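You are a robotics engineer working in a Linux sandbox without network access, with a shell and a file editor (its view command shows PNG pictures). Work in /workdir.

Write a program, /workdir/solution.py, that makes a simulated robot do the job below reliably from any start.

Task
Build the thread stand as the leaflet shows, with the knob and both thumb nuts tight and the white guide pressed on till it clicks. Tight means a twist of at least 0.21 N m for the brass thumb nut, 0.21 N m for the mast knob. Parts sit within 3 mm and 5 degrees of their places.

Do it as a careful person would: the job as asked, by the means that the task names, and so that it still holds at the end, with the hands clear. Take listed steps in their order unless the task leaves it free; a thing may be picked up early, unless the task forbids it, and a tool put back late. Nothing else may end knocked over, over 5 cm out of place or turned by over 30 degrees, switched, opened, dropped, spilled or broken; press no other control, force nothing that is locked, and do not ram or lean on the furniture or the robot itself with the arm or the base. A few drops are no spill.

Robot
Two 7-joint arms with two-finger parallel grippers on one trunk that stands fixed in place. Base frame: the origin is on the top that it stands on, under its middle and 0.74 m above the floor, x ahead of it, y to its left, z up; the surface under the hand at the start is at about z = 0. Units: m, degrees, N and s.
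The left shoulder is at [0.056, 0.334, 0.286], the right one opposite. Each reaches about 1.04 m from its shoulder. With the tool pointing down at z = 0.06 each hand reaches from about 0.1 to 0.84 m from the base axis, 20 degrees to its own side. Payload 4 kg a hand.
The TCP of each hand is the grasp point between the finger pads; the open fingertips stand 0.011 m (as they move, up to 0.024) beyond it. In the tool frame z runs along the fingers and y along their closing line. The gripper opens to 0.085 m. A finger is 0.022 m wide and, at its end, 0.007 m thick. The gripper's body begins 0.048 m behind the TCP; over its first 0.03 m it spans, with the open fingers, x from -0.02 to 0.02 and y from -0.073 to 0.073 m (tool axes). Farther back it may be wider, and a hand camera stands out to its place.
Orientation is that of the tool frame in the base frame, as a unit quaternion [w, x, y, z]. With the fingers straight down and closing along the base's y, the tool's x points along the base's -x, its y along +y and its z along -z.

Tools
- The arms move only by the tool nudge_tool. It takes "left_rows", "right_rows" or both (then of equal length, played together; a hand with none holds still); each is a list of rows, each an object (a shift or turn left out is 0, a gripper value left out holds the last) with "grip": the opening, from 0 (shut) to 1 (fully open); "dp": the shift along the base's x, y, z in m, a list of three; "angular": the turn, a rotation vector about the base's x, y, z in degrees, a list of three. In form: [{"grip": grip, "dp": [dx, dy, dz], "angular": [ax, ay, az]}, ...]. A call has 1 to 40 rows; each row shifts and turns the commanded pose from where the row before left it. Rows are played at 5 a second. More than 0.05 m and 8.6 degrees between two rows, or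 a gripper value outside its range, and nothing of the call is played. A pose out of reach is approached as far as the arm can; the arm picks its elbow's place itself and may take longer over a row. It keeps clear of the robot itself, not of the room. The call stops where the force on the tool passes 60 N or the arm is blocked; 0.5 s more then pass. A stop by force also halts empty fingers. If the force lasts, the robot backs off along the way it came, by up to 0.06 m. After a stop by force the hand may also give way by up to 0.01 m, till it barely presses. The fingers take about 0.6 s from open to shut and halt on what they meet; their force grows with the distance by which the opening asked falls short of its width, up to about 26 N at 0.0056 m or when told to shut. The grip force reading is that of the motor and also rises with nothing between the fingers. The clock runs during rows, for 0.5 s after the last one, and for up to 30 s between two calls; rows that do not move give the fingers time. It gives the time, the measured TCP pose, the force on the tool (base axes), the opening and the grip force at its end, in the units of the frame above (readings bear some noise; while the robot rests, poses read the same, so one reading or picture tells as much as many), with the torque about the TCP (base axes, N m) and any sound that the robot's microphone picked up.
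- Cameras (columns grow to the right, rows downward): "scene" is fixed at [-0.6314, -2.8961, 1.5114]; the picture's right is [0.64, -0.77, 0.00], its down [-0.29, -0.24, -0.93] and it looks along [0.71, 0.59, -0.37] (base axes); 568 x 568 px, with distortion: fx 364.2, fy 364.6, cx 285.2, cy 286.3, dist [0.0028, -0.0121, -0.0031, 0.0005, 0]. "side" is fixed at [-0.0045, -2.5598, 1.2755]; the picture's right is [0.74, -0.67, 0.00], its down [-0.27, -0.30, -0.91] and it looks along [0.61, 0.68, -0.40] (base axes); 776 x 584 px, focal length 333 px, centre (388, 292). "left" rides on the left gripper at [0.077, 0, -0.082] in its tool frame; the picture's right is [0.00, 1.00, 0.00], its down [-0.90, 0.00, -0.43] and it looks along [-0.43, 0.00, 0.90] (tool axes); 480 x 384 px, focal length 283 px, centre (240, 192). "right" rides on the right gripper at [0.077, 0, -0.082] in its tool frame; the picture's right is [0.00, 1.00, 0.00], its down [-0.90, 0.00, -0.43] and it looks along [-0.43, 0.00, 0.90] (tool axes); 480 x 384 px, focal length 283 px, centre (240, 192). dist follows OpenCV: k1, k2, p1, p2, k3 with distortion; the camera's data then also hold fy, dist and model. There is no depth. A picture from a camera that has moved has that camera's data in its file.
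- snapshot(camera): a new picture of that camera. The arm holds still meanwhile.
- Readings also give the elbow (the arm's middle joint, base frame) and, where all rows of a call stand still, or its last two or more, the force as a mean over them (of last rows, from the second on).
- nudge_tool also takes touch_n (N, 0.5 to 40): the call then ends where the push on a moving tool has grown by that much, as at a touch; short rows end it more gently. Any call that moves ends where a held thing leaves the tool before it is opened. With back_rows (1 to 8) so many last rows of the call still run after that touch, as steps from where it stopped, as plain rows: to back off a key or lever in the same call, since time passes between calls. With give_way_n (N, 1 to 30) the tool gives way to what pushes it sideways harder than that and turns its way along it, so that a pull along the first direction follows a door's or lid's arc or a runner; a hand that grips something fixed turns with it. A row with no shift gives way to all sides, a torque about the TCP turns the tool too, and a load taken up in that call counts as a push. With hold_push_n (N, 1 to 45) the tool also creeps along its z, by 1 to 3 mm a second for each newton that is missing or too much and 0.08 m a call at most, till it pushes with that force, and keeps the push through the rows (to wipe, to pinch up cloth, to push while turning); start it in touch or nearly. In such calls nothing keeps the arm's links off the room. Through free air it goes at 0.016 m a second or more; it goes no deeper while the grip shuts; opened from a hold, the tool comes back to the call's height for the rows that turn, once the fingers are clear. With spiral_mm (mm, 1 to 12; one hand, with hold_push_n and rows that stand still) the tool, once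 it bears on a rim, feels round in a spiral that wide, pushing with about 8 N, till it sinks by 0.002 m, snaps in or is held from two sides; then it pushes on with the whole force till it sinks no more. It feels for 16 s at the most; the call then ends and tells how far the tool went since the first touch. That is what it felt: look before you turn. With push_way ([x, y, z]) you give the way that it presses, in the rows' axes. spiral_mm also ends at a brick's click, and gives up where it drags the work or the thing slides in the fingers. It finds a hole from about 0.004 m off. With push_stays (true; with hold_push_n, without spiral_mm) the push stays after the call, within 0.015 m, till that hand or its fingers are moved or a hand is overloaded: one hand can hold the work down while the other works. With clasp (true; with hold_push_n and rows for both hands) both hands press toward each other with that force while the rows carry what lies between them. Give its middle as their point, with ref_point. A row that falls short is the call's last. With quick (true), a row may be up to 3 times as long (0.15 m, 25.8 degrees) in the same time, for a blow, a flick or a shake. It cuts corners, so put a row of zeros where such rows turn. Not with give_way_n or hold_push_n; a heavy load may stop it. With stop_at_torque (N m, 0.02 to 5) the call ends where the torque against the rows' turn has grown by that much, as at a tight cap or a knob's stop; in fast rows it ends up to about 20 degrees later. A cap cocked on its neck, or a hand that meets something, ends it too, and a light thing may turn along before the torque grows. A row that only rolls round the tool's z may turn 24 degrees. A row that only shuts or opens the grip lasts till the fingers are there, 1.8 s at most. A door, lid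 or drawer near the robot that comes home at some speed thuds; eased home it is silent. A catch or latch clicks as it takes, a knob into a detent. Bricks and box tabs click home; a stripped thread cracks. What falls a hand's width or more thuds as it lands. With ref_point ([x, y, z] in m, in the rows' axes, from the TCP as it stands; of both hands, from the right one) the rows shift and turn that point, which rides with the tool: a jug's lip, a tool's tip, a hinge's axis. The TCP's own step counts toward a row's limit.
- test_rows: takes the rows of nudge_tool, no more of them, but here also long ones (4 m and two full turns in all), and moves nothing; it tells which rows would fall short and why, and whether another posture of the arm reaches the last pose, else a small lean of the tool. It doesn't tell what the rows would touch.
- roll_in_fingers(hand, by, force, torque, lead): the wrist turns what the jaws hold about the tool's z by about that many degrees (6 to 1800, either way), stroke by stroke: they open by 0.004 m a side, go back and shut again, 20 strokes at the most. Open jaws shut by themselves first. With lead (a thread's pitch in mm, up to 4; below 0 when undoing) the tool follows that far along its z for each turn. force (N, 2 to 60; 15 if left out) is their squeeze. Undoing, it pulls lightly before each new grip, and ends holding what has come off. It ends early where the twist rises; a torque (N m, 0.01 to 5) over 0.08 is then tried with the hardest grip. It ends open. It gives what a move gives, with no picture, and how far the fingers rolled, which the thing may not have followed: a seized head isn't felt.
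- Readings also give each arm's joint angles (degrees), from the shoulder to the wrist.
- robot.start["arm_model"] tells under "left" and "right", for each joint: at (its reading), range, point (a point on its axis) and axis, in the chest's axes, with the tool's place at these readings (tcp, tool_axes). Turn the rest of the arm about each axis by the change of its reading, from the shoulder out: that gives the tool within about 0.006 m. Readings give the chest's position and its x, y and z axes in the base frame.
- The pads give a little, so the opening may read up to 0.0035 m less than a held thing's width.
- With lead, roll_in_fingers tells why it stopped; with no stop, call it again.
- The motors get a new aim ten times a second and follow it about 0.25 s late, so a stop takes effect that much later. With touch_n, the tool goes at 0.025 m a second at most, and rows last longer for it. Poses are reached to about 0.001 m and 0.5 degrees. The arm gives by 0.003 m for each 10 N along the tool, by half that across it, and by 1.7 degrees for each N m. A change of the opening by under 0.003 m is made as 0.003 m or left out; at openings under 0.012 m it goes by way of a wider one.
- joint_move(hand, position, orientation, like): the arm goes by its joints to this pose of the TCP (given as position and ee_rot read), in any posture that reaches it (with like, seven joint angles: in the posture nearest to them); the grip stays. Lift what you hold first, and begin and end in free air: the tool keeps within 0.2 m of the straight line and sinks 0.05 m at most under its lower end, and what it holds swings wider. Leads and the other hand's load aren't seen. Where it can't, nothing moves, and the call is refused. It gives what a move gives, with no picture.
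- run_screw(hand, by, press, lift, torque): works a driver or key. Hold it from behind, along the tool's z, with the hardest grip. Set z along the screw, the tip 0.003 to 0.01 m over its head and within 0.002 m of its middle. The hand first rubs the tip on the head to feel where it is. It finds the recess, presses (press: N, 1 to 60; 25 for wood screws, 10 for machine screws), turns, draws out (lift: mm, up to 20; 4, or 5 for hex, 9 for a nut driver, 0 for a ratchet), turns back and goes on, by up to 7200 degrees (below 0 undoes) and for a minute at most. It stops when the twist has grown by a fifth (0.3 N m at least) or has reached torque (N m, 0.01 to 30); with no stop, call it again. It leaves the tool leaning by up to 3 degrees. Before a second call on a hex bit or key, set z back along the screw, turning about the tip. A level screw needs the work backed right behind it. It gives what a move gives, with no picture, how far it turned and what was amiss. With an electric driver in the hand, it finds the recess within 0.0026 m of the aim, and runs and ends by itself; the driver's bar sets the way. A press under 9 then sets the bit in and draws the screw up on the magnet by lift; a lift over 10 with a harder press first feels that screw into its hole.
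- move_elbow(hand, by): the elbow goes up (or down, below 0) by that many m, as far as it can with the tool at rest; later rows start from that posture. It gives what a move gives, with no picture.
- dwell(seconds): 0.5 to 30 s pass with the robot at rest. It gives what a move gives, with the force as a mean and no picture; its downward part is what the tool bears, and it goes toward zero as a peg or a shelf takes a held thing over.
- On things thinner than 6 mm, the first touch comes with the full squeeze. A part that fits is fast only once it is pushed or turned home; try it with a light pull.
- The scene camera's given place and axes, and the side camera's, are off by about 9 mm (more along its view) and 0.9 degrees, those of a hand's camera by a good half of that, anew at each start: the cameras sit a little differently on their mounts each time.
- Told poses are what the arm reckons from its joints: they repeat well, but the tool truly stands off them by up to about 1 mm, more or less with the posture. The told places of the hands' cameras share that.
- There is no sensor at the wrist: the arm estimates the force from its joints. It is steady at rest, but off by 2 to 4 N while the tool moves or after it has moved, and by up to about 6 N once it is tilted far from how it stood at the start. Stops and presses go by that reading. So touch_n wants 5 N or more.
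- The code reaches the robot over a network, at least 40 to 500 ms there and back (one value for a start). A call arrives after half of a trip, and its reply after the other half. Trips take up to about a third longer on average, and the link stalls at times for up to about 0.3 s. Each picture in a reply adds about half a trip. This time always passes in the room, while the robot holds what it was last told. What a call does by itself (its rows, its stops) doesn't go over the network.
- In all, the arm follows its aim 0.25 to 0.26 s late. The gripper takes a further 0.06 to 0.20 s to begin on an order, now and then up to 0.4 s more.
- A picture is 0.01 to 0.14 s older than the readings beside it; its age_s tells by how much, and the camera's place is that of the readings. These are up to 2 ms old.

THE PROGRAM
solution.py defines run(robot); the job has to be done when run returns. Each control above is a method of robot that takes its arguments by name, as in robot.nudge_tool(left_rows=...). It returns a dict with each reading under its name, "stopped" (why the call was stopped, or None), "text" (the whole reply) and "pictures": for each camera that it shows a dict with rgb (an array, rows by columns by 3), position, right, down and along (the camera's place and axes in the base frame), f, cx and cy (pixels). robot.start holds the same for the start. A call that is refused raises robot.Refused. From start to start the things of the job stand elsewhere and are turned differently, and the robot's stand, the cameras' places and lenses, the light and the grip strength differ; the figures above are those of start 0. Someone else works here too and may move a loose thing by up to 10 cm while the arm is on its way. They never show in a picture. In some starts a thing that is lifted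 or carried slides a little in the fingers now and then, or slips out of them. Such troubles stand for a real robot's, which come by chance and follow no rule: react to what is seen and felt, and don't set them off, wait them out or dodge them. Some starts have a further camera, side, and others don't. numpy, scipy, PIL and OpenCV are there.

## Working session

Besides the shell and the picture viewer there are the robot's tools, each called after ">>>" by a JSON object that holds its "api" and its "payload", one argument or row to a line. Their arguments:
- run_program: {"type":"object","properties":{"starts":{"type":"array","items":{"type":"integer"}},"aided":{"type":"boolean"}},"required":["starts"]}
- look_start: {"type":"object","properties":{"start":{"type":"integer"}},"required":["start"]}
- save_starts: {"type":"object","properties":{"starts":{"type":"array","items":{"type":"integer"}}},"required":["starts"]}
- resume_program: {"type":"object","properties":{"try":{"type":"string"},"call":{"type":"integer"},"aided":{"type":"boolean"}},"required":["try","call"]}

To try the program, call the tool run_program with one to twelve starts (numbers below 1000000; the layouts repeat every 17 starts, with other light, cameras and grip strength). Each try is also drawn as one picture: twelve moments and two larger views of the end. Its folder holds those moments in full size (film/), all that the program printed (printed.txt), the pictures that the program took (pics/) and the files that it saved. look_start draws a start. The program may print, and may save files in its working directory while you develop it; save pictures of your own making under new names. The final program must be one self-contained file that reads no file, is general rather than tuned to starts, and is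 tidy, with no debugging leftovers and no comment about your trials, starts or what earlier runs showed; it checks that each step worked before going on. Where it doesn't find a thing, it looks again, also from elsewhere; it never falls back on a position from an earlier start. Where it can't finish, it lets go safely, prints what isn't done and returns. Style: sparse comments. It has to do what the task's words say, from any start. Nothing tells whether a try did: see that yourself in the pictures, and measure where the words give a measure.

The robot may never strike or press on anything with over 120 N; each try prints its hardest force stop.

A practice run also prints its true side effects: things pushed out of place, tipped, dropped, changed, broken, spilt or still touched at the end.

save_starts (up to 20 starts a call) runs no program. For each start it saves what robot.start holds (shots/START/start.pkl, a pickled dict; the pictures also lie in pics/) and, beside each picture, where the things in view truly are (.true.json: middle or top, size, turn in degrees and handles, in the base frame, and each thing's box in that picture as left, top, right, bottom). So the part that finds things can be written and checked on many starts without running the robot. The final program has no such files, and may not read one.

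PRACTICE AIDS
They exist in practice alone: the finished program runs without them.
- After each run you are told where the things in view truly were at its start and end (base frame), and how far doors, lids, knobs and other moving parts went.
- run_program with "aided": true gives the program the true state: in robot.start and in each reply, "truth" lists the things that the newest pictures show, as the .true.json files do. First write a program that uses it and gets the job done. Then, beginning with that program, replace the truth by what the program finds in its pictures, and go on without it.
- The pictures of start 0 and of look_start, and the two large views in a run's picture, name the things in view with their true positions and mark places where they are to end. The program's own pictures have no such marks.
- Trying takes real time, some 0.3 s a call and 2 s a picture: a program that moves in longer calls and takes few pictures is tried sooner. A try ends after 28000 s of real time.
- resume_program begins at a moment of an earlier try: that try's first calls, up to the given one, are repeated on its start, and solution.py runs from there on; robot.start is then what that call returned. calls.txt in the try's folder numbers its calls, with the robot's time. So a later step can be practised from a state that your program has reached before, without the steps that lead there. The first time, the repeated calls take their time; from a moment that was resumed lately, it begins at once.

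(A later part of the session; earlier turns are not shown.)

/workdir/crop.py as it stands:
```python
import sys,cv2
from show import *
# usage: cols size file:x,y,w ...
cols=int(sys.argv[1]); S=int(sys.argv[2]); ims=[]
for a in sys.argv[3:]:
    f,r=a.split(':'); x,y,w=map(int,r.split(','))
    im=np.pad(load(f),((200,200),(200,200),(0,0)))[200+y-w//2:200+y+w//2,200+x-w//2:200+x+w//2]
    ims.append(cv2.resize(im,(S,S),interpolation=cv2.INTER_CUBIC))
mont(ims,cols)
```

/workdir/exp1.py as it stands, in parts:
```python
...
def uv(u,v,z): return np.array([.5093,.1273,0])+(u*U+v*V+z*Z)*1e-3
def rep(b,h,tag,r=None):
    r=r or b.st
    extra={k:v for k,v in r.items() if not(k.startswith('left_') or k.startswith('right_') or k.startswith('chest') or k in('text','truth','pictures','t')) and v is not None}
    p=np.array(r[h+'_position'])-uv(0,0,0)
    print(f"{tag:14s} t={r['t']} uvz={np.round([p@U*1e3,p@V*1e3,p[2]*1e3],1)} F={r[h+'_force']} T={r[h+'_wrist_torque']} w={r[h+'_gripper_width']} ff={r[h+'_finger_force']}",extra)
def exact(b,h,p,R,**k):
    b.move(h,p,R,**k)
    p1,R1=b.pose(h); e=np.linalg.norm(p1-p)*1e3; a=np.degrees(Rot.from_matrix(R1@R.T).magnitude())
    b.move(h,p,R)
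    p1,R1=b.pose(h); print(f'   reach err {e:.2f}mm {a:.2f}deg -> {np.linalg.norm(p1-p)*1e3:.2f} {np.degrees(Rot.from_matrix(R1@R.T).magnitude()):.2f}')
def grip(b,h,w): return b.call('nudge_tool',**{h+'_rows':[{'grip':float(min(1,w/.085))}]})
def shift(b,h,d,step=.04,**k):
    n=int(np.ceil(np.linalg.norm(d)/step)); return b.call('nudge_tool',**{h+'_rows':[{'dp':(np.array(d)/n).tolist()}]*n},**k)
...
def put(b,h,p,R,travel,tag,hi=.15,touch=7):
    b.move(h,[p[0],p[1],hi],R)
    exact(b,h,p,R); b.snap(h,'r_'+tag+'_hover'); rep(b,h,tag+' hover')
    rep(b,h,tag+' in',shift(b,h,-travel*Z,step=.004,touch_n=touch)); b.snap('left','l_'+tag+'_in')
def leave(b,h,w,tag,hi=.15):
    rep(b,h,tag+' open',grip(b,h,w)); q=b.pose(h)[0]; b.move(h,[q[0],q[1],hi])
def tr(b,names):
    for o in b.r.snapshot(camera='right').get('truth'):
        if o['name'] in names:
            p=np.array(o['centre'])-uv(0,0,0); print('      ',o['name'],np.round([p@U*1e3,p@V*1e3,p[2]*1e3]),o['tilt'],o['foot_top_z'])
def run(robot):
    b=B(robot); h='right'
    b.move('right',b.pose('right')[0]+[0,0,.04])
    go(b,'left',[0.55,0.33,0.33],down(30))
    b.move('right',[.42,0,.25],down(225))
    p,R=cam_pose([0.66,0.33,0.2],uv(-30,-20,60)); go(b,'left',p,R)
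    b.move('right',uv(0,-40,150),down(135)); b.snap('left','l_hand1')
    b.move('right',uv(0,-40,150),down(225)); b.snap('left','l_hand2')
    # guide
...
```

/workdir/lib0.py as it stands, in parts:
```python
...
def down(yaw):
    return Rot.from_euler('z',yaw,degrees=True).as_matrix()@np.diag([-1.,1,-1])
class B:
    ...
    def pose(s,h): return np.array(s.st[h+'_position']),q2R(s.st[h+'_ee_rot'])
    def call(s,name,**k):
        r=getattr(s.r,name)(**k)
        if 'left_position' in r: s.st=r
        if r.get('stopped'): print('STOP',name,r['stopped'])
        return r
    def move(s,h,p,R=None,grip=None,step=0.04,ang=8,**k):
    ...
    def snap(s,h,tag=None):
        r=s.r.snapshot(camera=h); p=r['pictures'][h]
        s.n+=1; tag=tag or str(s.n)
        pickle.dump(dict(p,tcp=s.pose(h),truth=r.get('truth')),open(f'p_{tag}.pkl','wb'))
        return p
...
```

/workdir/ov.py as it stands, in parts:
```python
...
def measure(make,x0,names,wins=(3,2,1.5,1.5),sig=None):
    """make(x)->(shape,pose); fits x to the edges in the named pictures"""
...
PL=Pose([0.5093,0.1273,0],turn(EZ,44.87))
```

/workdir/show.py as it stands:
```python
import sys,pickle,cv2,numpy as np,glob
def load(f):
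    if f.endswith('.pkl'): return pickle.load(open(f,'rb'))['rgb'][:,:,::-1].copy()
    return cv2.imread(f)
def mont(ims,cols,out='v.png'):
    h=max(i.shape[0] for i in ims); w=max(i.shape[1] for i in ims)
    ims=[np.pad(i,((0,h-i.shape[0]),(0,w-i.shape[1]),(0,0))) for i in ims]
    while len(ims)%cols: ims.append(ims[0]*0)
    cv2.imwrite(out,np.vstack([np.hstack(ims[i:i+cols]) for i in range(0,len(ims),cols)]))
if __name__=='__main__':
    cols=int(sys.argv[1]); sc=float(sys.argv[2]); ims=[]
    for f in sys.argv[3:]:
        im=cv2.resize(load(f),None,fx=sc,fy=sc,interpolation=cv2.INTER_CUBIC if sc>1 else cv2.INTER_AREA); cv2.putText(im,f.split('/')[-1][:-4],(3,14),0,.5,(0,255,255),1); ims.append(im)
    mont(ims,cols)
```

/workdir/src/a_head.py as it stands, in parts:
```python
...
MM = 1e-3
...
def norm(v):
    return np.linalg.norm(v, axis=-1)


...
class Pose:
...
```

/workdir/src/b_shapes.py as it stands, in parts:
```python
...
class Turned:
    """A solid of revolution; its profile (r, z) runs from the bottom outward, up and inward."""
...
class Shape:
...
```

View /workdir/v.png

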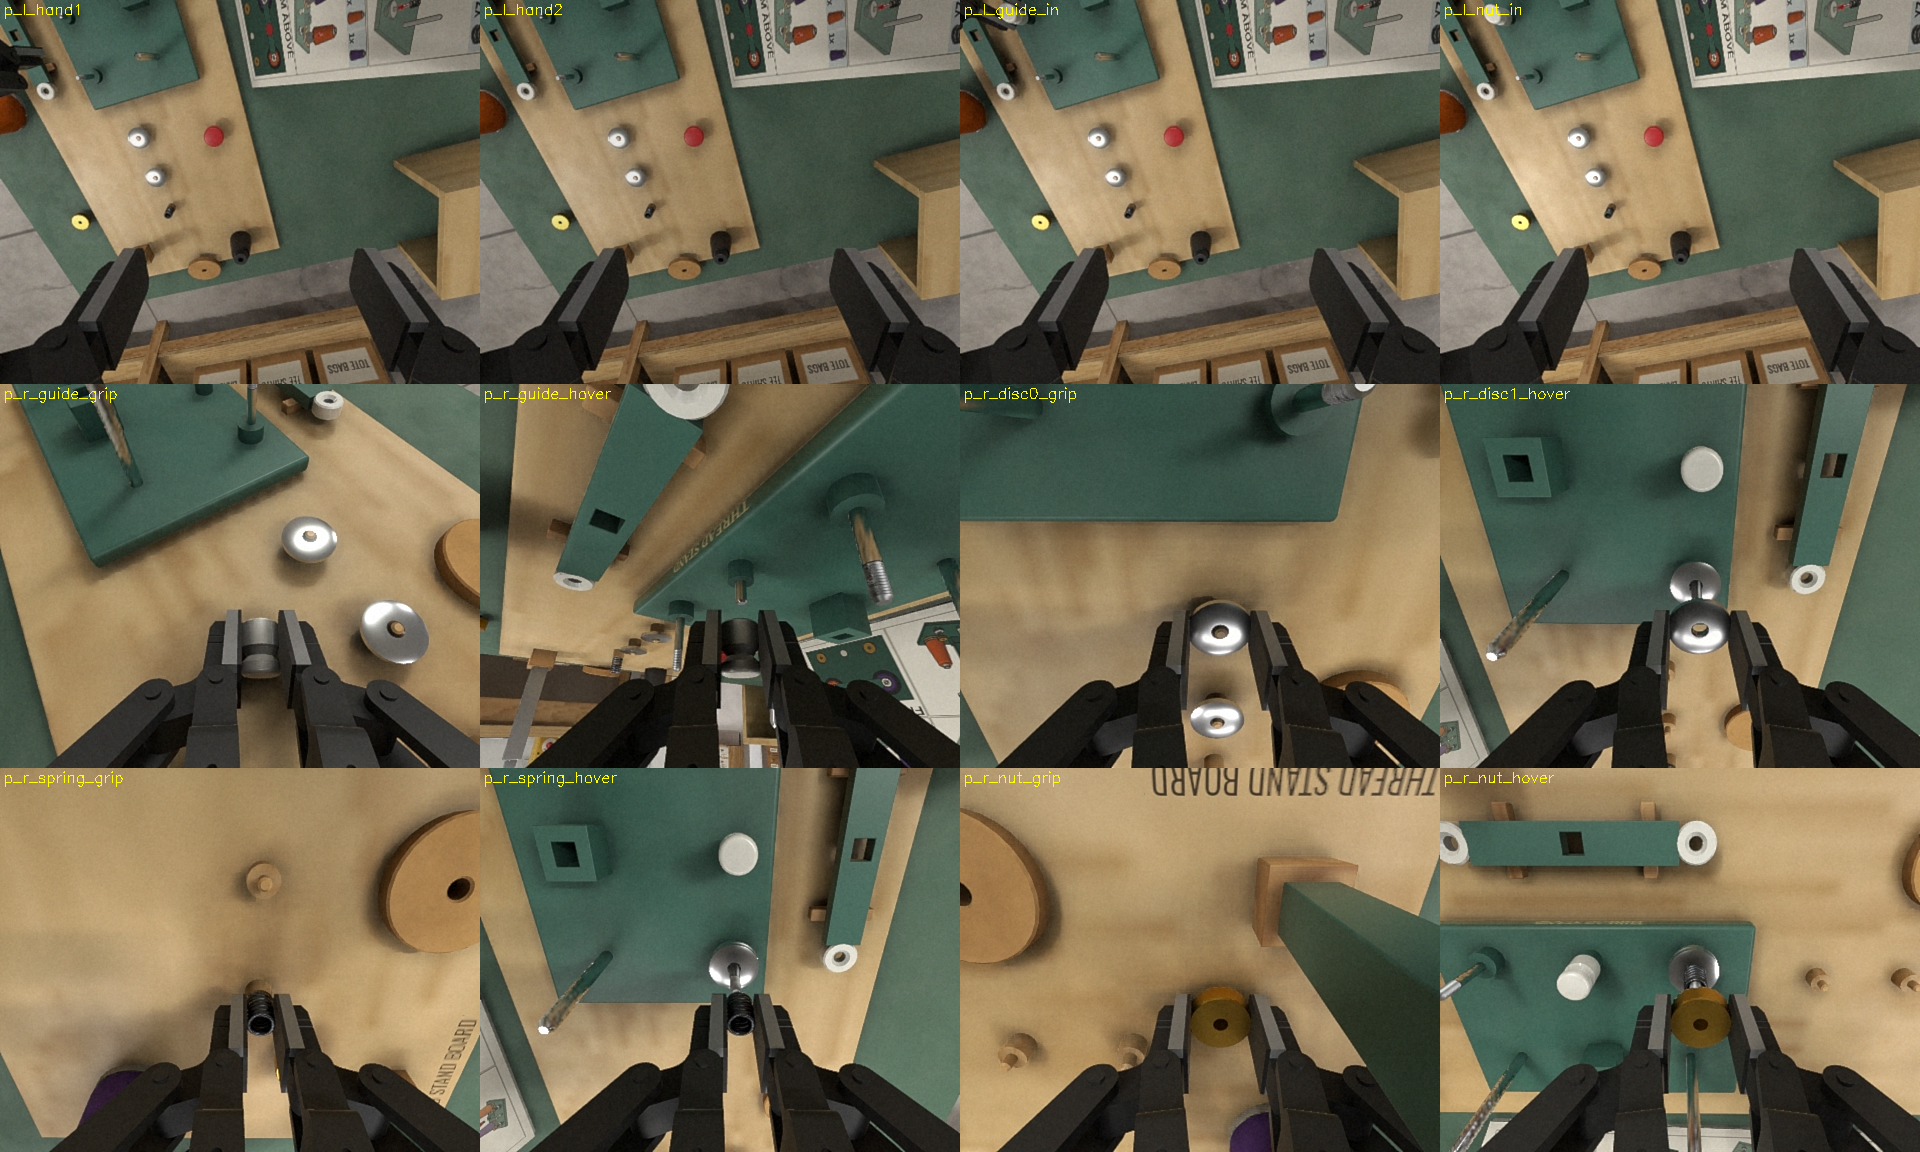

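```bash
cd /workdir; python3 - <<'E'
s=open('exp1.py').read()
s=s[:s.index('def run(robot)')]
s=s.replace('''    extra={k:v for k,v in r.items() if not(k.startswith('left_') or k.startswith('right_') or k.startswith('chest') or k in('text','truth','pictures','t')) and v is not None}
''','''    extra={k:v for k,v in r.items() if not(k.startswith('left_') or k.startswith('right_') or k.startswith('chest') or k.startswith('stopped') or 'joints allow' in k or k in('text','truth','pictures','t')) and v is not None}
    if r['stopped']: extra['stop']=r['stopped'][:17]+r['stopped'][30:75]
''').replace('''    b.move(h,p,R)
    p1,R1=b.pose(h); print(f'   reach err {e:.2f}mm {a:.2f}deg -> {np.linalg.norm(p1-p)*1e3:.2f} {np.degrees(Rot.from_matrix(R1@R.T).magnitude()):.2f}')
''','').replace("; b.snap('left','l_'+tag+'_in')","").replace("if o['name'] in names:","if o['name'] in names and abs(o['centre'][0]-.5)<.12:")
open('exph.py','w').write(s)
l=open('lib0.py').read().replace("        if r.get('stopped'): print('STOP',name,r['stopped'])\n","")
open('lib0.py','w').write(l)
E
cat > exp2.py <<'E'
def run(robot):
    b=B(robot); h='right'
    r=b.call('nudge_tool',right_rows=[{}]*5,hold_push_n=6); rep(b,h,'push',r)
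    for k in range(2):
        r=b.call('nudge_tool',right_rows=[{'angular':[0,0,-20]}]*3,hold_push_n=6,stop_at_torque=.3); rep(b,h,'turn',r)
    for k in range(5):
        r=b.call('roll_in_fingers',hand=h,by=720,lead=1,torque=.3,force=20); rep(b,h,'roll',r)
        print([l for l in r['text'].split('\n') if not l.startswith(('left','right_','chest','t:'))])
        tr(b,['brass thumb nut','tension spring','thread stand base'])
        b.snap(h,f'r_roll{k}')
        if 'twist' in r['text']: break
    leave(b,h,.045,'nut')
    b.move(h,uv(0,-52,150),down(135),grip=0)
    exact(b,h,uv(0,-52,64+24),down(135))
    rep(b,h,'press6',shift(b,h,-.02*Z,step=.003,touch_n=6))
    for f in (12,20,28,36,44):
        r=b.call('nudge_tool',right_rows=[{}]*8,hold_push_n=f); rep(b,h,f'hold{f}',r)
        if 'click' in r['text']: break
    leave(b,h,0,'press'); tr(b,['china guide'])
E
cat lib0.py exph.py exp2.py > solution.py; tail -3 runs/005_start0/calls.txt
```

```text
102 132.2 s nudge_tool
103 132.3 s snapshot
104 132.6 s snapshot
```

>>> {"api": "resume_program", "payload": {
  "try": "005_start0",
  "call": 105,
  "aided": true
}}

```text
refused: call: 1 to 104 in that try
```

>>> {"api": "resume_program", "payload": {
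  "try": "005_start0",
  "call": 102,
  "aided": true
}}

```text
start 0: the program ran to its end; ended at 500 s after 31 calls; force stops 0; side effects: none; picture: runs/006_start0/film.png
truly, at the start (base frame, m): cone holder middle [0.194, -0.181, 0.027], turned -156.0 degrees; cork pad middle [0.433, -0.107, 0.014], turned 45.0 degrees; tension disc middle [0.422, -0.005, 0.021], turned 45.0 degrees; tension disc middle [0.378, -0.049, 0.021], turned 45.0 degrees; purple yarn cone middle [0.228, -0.095, 0.065], turned -38.0 degrees; tension spring middle [0.337, -0.09, 0.028], turned 45.0 degrees; cork pad middle [0.809, 0.401, 0.013], turned 61.0 degrees; tension disc middle [0.641, 0.214, 0.021], turned 45.0 degrees; cone holder middle [0.725, 0.427, 0.036], turned -26.0 degrees; tension disc middle [0.685, 0.258, 0.021], turned 45.0 degrees; tension spring middle [0.726, 0.299, 0.028], turned 45.0 degrees; green mast middle [0.343, -0.194, 0.075], turned 45.0 degrees; orange yarn cone middle [0.706, 0.033, 0.056], turned -78.0 degrees; silver mast middle [0.831, 0.293, 0.079], turned 45.0 degrees; guide arm middle [0.595, 0.041, 0.022], turned 45.0 degrees; china guide middle [0.358, 0.01, 0.018], turned 122.0 degrees
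truly, at the end (base frame, m): cone holder middle [0.194, -0.181, 0.027], turned -156.0 degrees; cork pad middle [0.433, -0.107, 0.014], turned 45.0 degrees; tension disc middle [0.499, 0.044, 0.035], turned 45.0 degrees; tension disc middle [0.5, 0.044, 0.04], turned 45.0 degrees; purple yarn cone middle [0.229, -0.095, 0.065], turned -38.0 degrees; tension spring middle [0.499, 0.043, 0.051], turned 43.0 degrees; cork pad middle [0.809, 0.401, 0.013], turned 61.0 degrees; tension disc middle [0.642, 0.214, 0.021], turned 45.0 degrees; cone holder middle [0.726, 0.427, 0.036], turned -26.0 degrees; tension disc middle [0.685, 0.258, 0.021], turned 45.0 degrees; tension spring middle [0.726, 0.299, 0.028], turned 45.0 degrees; green mast middle [0.343, -0.194, 0.075], turned 45.0 degrees; orange yarn cone middle [0.706, 0.033, 0.056], turned -78.0 degrees; silver mast middle [0.831, 0.294, 0.079], turned 45.0 degrees; guide arm middle [0.596, 0.041, 0.022], turned 45.0 degrees; china guide middle [0.546, 0.091, 0.045], turned -100.0 degrees
  92.7] F=[-1.5, -0.5, 5.8] T=[-0.27, -0.05, 0.01] w=0.0273 ff=26.4 {}
turn           t=142.8 uvz=[-66.2 -52.1  92.5] F=[-1.4, -1.1, 6.6] T=[-0.03, -0.01, -0.02] w=0.0273 ff=25.9 {}
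turn           t=145.0 uvz=[-66.2 -52.2  92.3] F=[-1.9, -0.9, 4.7] T=[-0.19, -0.09, -0.01] w=0.0273 ff=25.8 {}
roll           t=212.3 uvz=[-65.8 -52.6  91.3] F=[-0.4, 1.0, 0.3] T=[-0.31, -0.03, -0.1] w=0.0416 ff=0.1 {'fingers rolled': 720.0, 'strokes': 6}
['fingers rolled: 720.0', 'strokes: 6']
       tension spring [-67. -52.  51.] 0 [0.042, 0.06]
roll           t=271.5 uvz=[-65.9 -52.7  90.3] F=[0.0, 0.7, -0.1] T=[-0.28, 0.12, -0.03] w=0.0416 ff=0.0 {'fingers rolled': 720.0, 'strokes': 6}
['fingers rolled: 720.0', 'strokes: 6']
       tension spring [-67. -52.  51.] 0 [0.042, 0.06]
roll           t=341.4 uvz=[-66.2 -52.5  88.5] F=[-0.7, -0.2, -1.4] T=[-0.23, -0.02, -0.31] w=0.0416 ff=0.0 {'fingers rolled': 696.0, 'strokes': 8}
['fingers rolled: 696.0', 'strokes: 8']
       tension spring [-67. -52.  51.] 0 [0.042, 0.06]
roll           t=408.4 uvz=[-66.6 -52.3  88.9] F=[0.8, 1.1, -0.8] T=[-0.18, 0.4, -0.17] w=0.0411 ff=0.1 {'fingers rolled': 461.0, 'strokes': 8}
['fingers rolled: 461.0', 'strokes: 8']
       tension spring [-67. -52.  51.] 0 [0.042, 0.06]
roll           t=478.2 uvz=[-65.4 -52.1  88.6] F=[-1.6, 0.3, 0.2] T=[-0.01, -0.11, 0.05] w=0.0429 ff=0.0 {'fingers rolled': 520.0, 'strokes': 7}
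['fingers rolled: 520.0', 'strokes: 7']
       tension spring [-67. -52.  51.] 0 [0.042, 0.06]
nut open       t=479.8 uvz=[-65.4 -52.1  88.5] F=[-1.5, 0.3, 0.2] T=[-0.01, -0.1, 0.05] w=0.0455 ff=0.0 {}
press6         t=487.1 uvz=[  0.8 -52.3  81.8] F=[-0.8, -0.5, 0.7] T=[-0.08, 0.11, -0.12] w=0.0 ff=15.8 {'stop': 'stopped in row 5  the force on the tool changed by as much as '}
hold12         t=489.3 uvz=[  1.  -52.1  81.5] F=[-3.2, -2.1, 12.4] T=[-0.15, 0.14, -0.08] w=0.0 ff=15.9 {}
hold20         t=491.5 uvz=[  0.8 -52.1  80.4] F=[-5.9, -4.1, 19.7] T=[-0.24, 0.15, -0.09] w=0.0 ff=16.3 {'heard': 'snap'}
hold28         t=493.7 uvz=[  1.  -52.2  80.3] F=[-9.0, -6.8, 28.5] T=[-0.33, 0.22, -0.09] w=0.0 ff=16.1 {}
hold36         t=495.9 uvz=[  1.1 -52.2  80.3] F=[-12.1, -9.7, 37.2] T=[-0.35, 0.31, -0.11] w=0.0 ff=16.3 {}
hold44         t=498.1 uvz=[  1.2 -52.2  80.3] F=[-14.2, -11.4, 42.9] T=[-0.42, 0.36, -0.1] w=0.0 ff=15.7 {}
press open     t=498.9 uvz=[  1.4 -52.2  80.3] F=[-14.1, -11.3, 43.3] T=[-0.42, 0.38, -0.1] w=0.0 ff=16.7 {}
       china guide [  0. -52.  45.] 0 [0.033, 0.057]
```

```bash
cd /workdir
R=runs/006_start0; ls $R; head -3 $R/printed.txt | cut -c1-200; tail -32 $R/calls.txt | tr '\n' ';'; python3 crop.py 5 380 $R/p_r_roll{0,1,2,3,4}.pkl:260,240,130
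```

```text
calls.txt
film
film.png
p_r_roll0.pkl
p_r_roll1.pkl
p_r_roll2.pkl
p_r_roll3.pkl
p_r_roll4.pkl
pics
printed.txt
solution.py
push           t=140.6 uvz=[-66.1 -52.   92.7] F=[-1.5, -0.5, 5.8] T=[-0.27, -0.05, 0.01] w=0.0273 ff=26.4 {}
turn           t=142.8 uvz=[-66.2 -52.1  92.5] F=[-1.4, -1.1, 6.6] T=[-0.03, -0.01, -0.02] w=0.0273 ff=25.9 {}
turn           t=145.0 uvz=[-66.2 -52.2  92.3] F=[-1.9, -0.9, 4.7] T=[-0.19, -0.09, -0.01] w=0.0273 ff=25.8 {}
102 139.0 s nudge_tool;103 140.6 s nudge_tool;104 142.8 s nudge_tool;105 145.0 s nudge_tool;106 212.3 s roll_in_fingers;107 212.4 s snapshot;108 212.5 s snapshot;109 271.5 s roll_in_fingers;110 271.6 s snapshot;111 271.8 s snapshot;112 341.4 s roll_in_fingers;113 341.5 s snapshot;114 341.7 s snapshot;115 408.4 s roll_in_fingers;116 408.5 s snapshot;117 408.7 s snapshot;118 478.2 s roll_in_fingers;119 478.3 s snapshot;120 478.5 s snapshot;121 479.8 s nudge_tool;122 480.8 s nudge_tool;123 484.4 s nudge_tool;124 485.5 s nudge_tool;125 487.1 s nudge_tool;126 489.3 s nudge_tool;127 491.5 s nudge_tool;128 493.7 s nudge_tool;129 495.9 s nudge_tool;130 498.1 s nudge_tool;131 498.9 s nudge_tool;132 499.9 s nudge_tool;133 500.0 s snapshot;
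```

View /workdir/v.png

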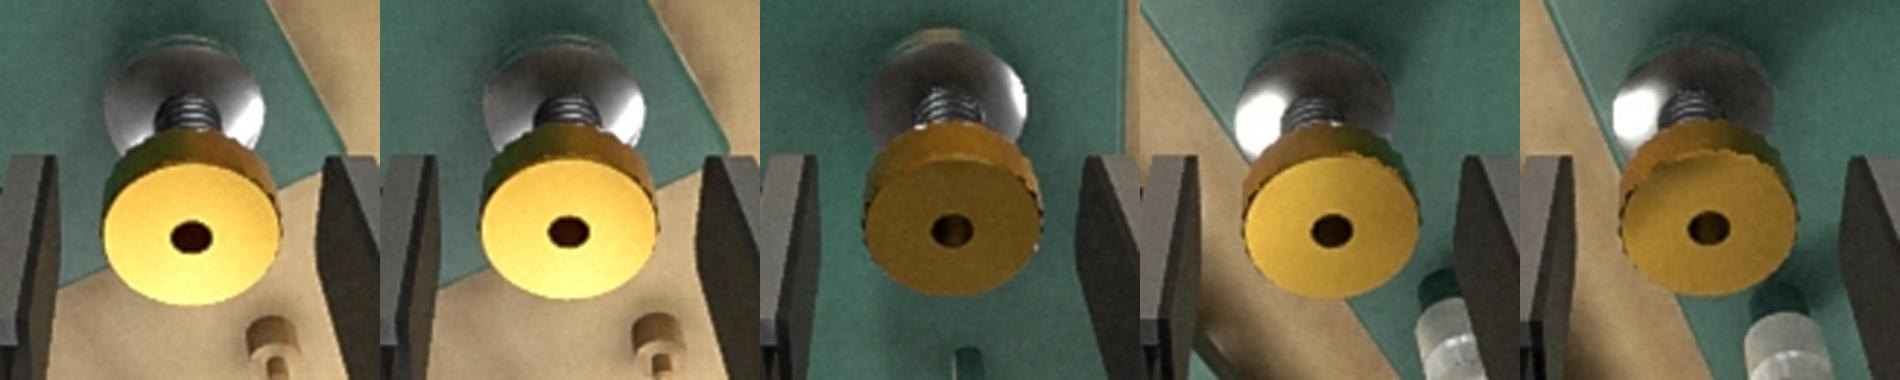

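```bash
cd /workdir; cat > t8.py <<'E'
from ov import *
ims=[]
def at(u,v,z=0): return PL*Pose(np.array([u,v,z])*MM)
NUT=Shape(Turned([(2.7,0),(7,0),(7,4),(13.6,4),(13.6,14),(2.7,14)]))
for f,z in [('005_start0/p_r_nut_hover',75.5)]+[(f'006_start0/p_r_roll{k}',z) for k,z in enumerate((64.5,63,61,61,61))]:
    f=f'runs/{f}.pkl'
    x,i=measure(lambda x:(NUT,at(-66,-52,x[0])),[z],[f],(4,2,1.5)); ims+=i
    x,i=measure(lambda x:(NUT,at(*x)),[-66,-52,x[0]],[f],(2,1.5,1.5))
mont(ims,6)
E
python3 t8.py
```

```text
[73.98] med 0.97 123
[-67.   -50.45  71.83] med 0.3 150
[62.18] med 0.5 159
[-67.12 -51.16  60.5 ] med 0.24 146
[60.78] med 0.52 152
[-67.22 -50.91  58.84] med 0.24 150
[58.74] med 0.75 150
[-65.53 -51.09  57.54] med 0.5 146
[58.9] med 0.5 151
[-64.64 -52.75  57.11] med 0.25 149
[58.8] med 0.75 153
[-65.99 -52.29  58.77] med 0.46 153
```

```bash
cd /workdir && ls && cat src/a_head.py src/b_shapes.py
```

```text
cal0.pkl
crop.py
exp1.py
exp2.py
exph.py
kin.py
lib0.py
m0.png
m1.png
m2.png
m3.png
mont.py
ov.py
pics
runs
shots
show.py
solution.py
src
start0
t1.py
t2.py
t3.py
t4.py
t5.py
t6.py
t7.py
t8.py
tt.py
tt2.py
v.png
vis0.py
"""Builds the thread stand: finds each part with the hand cameras, fits it, and checks it."""
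import itertools

import cv2
import numpy as np
from scipy.optimize import least_squares
from scipy.spatial.transform import Rotation

MM = 1e-3
EX, EY, EZ = np.eye(3)
HANDS = ('right', 'left')


def unit(v):
    v = np.asarray(v, float)
    return v / (np.linalg.norm(v, axis=-1, keepdims=True) + 1e-12)


def norm(v):
    return np.linalg.norm(v, axis=-1)


def turn(axis, degrees):
    return Rotation.from_rotvec(unit(axis) * np.radians(degrees)).as_matrix()


def heading(degrees):
    return np.array([np.cos(np.radians(degrees)), np.sin(np.radians(degrees)), 0.0])


def bearing(v):
    return np.degrees(np.arctan2(v[1], v[0]))


def angle(a, b):
    return np.degrees(np.arccos(np.clip(unit(a) @ unit(b), -1, 1)))


def wrap(degrees, period=360):
    return (degrees + period / 2) % period - period / 2


def swing(a, b):
    """The least rotation that takes direction a to direction b."""
    axis = np.cross(a, b)
    if norm(axis) < 1e-9:
        axis = np.cross(a, EX if abs(a[0]) < 0.9 else EY)
    return turn(axis, angle(a, b))


class Pose:
    def __init__(self, p=(0, 0, 0), R=np.eye(3)):
        self.p, self.R = np.array(p, float), np.array(R, float)

    def __mul__(self, other):
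        return Pose(self.p + self.R @ other.p, self.R @ other.R)

    def __call__(self, points):
        return np.asarray(points) @ self.R.T + self.p

    @property
    def z(self):
        return self.R[:, 2]

    def inv(self):
        return Pose(-self.R.T @ self.p, self.R.T)

    def local(self, points):
        return (np.asarray(points) - self.p) @ self.R

    def shifted(self, d):
        return Pose(self.p + d, self.R)

    def up(self, dz):
        return self.shifted(dz * EZ)

    def nudged(self, x):
        return Pose(self.p + x[:3], Rotation.from_rotvec(x[3:6]).as_matrix() @ self.R)

    def degrees_to(self, other):
        return np.degrees(Rotation.from_matrix(other.R @ self.R.T).magnitude())


# ---------------------------------------------------------------- shapes (sizes in mm)

class Turned:
    """A solid of revolution; its profile (r, z) runs from the bottom outward, up and inward."""

    def __init__(self, profile, at=(0, 0, 0)):
        self.at = np.array(at) * MM
        self.profile = V = np.array(profile, float) * MM
        step = np.roll(V, -1, 0) - V
        self.normals = unit(np.c_[step[:, 1], -step[:, 0]])
        self.z0 = V[:, 1].min() - MM
        cells = np.round((V - [0, self.z0]) * 5000).astype(np.int32)
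        self.grid = np.zeros(cells.max(0)[::-1] + 6, np.uint8)
        cv2.fillPoly(self.grid, [cells], 1)
        self.grid = cv2.erode(self.grid, np.ones((3, 3), np.uint8))

    def inside(self, P):
        P = P - self.at
        col = (np.hypot(P[..., 0], P[..., 1]) * 5000 + 0.5).astype(int)
        row = ((P[..., 2] - self.z0) * 5000 + 0.5).astype(int)
        return self.grid[row.clip(0, len(self.grid) - 1), col.clip(0, self.grid.shape[1] - 1)] > 0

    def edges(self, eye, spacing):
        """Points, tangents and the normals of the faces on either side, for rims and limbs."""
        eye = eye - self.at
        out = []
        for k, (r, z) in enumerate(self.profile):
            before, after = self.normals[k - 1], self.normals[k]
            if r > 0:
                t = np.linspace(0, 2 * np.pi, max(12, int(2 * np.pi * r / spacing)), endpoint=False)
                e = np.c_[np.cos(t), np.sin(t), 0 * t]
                out.append((r * e + z * EZ, e[:, [1, 0, 2]] * [-1, 1, 0],
                            before[0] * e + before[1] * EZ, after[0] * e + after[1] * EZ))
            r2, z2 = self.profile[(k + 1) % len(self.profile)]
            count = int(np.hypot(r2 - r, z2 - z) / spacing)
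            if after[0] < 0.05 or not count:
                continue
            cosine = (after[0] * r + after[1] * (z - eye[2])) / (after[0] * np.hypot(*eye[:2]) + 1e-9)
            for side in (-1, 1) if abs(cosine) < 1 else ():
                t = np.arctan2(eye[1], eye[0]) + side * np.arccos(cosine)
                e = np.array([np.cos(t), np.sin(t), 0])
                a, b = r * e + z * EZ, r2 * e + z2 * EZ
                P = a + (np.arange(count)[:, None] + 0.5) / count * (b - a)
                n, lean = after[0] * e + after[1] * EZ, 0.01 * unit(eye - P)
                out.append((P, np.tile(unit(b - a), (count, 1)), n + lean, n - lean))
        P, T, A, B = map(np.vstack, zip(*out))
        return P + self.at, T, A, B

    def surface(self, spacing):
        out = []
        for a, b, n in zip(self.profile, np.roll(self.profile, -1, 0), self.normals):
            count = max(1, int(round(norm(b - a) / spacing)))
            for r, z in a + np.arange(count)[:, None] / count * (b - a) if max(a[0], b[0]) > 0 else ():
                t = np.linspace(0, 2 * np.pi, max(1, int(np.ceil(2 * np.pi * r / spacing))), endpoint=False)
                out.append(np.c_[r * np.cos(t), r * np.sin(t), z + 0 * t])
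        return np.vstack(out) + self.at


class Block:
    """A box from z0 to z1, with a square hole of that half width and depth in its top."""

    def __init__(self, half_x, half_y, z0, z1, hole=(0, 0), at=(0, 0)):
        self.mid = np.array([*at, (z0 + z1) / 2]) * MM
        self.half = np.array([half_x, half_y, (z1 - z0) / 2]) * MM
        self.hole = np.array(hole) * MM

    def inside(self, P):
        Q = P - self.mid
        hollow = (abs(Q[..., :2]) < self.hole[0]).all(-1) & (Q[..., 2] > self.half[2] - self.hole[1])
        return (abs(Q) < self.half - 0.2 * MM).all(-1) & ~hollow

    def edges(self, eye, spacing):
        axes, lines = np.eye(3), []
        for k, s, t in itertools.product(range(3), (-1, 1), (-1, 1)):
            a, b = s * axes[k - 1], t * axes[k - 2]
            lines.append(((a + b) * self.half, axes[k], self.half[k], a, b))
        for a in (EX, EY, -EX, -EY) if self.hole[0] else ():
            lines.append((a * self.hole[0] + self.half[2] * EZ, np.cross(a, EZ), self.hole[0], EZ, -a))
        out = []
        for mid, along, half, a, b in lines:
            count = max(1, int(2 * half / spacing))
            P = self.mid + mid + ((np.arange(count)[:, None] + 0.5) / count * 2 - 1) * half * along
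            out.append([P] + [np.tile(v, (count, 1)) for v in (along, a, b)])
        return tuple(map(np.vstack, zip(*out)))

    def surface(self, spacing):
        ticks = [np.linspace(-1, 1, 1 + int(np.ceil(2 * h / spacing))) for h in self.half]
        Q = np.stack(np.meshgrid(*ticks), -1).reshape(-1, 3)
        return self.mid + Q[abs(Q).max(1) > 0.999] * self.half


class Shape:
    def __init__(self, *solids):
        self.solids = solids
        self.skin = np.vstack([s.surface(3 * MM) for s in solids])
        self.size = norm(np.ptp(self.skin, axis=0))
        self.height = self.skin[:, 2].max()
        self.middle = self.height / 2 * EZ

    def inside(self, P):
        return np.any([s.inside(P) for s in self.solids], 0)

    def shades(self, P, eye):
        steps = np.r_[0.8, np.geomspace(1.6, self.size / MM, 14)] * MM
        return self.inside(P[:, None] + steps[:, None] * unit(eye - P)[:, None]).any(1)

    def outline(self, eye, spacing):
        """The edges seen from eye: points, tangents, and outward normals (zero on inner creases)."""
        P, T, A, B = map(np.vstack, zip(*[s.edges(eye, spacing) for s in self.solids]))
        front_a, front_b = ((eye - P) * A).sum(1) > 0, ((eye - P) * B).sum(1) > 0
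        rim = front_a != front_b
        keep = rim | (front_a & front_b & ((A * B).sum(1) < 0.75))
        P, T, N = P[keep], T[keep], (unit(A + B) * rim[:, None])[keep]
        seen = ~self.shades(P, eye)
        return P[seen], T[seen], N[seen]


def rod(r, z0, z1, at=(0, 0, 0)):
    return Turned([(0, z0), (r, z0), (r, z1), (0, z1)], at)
```

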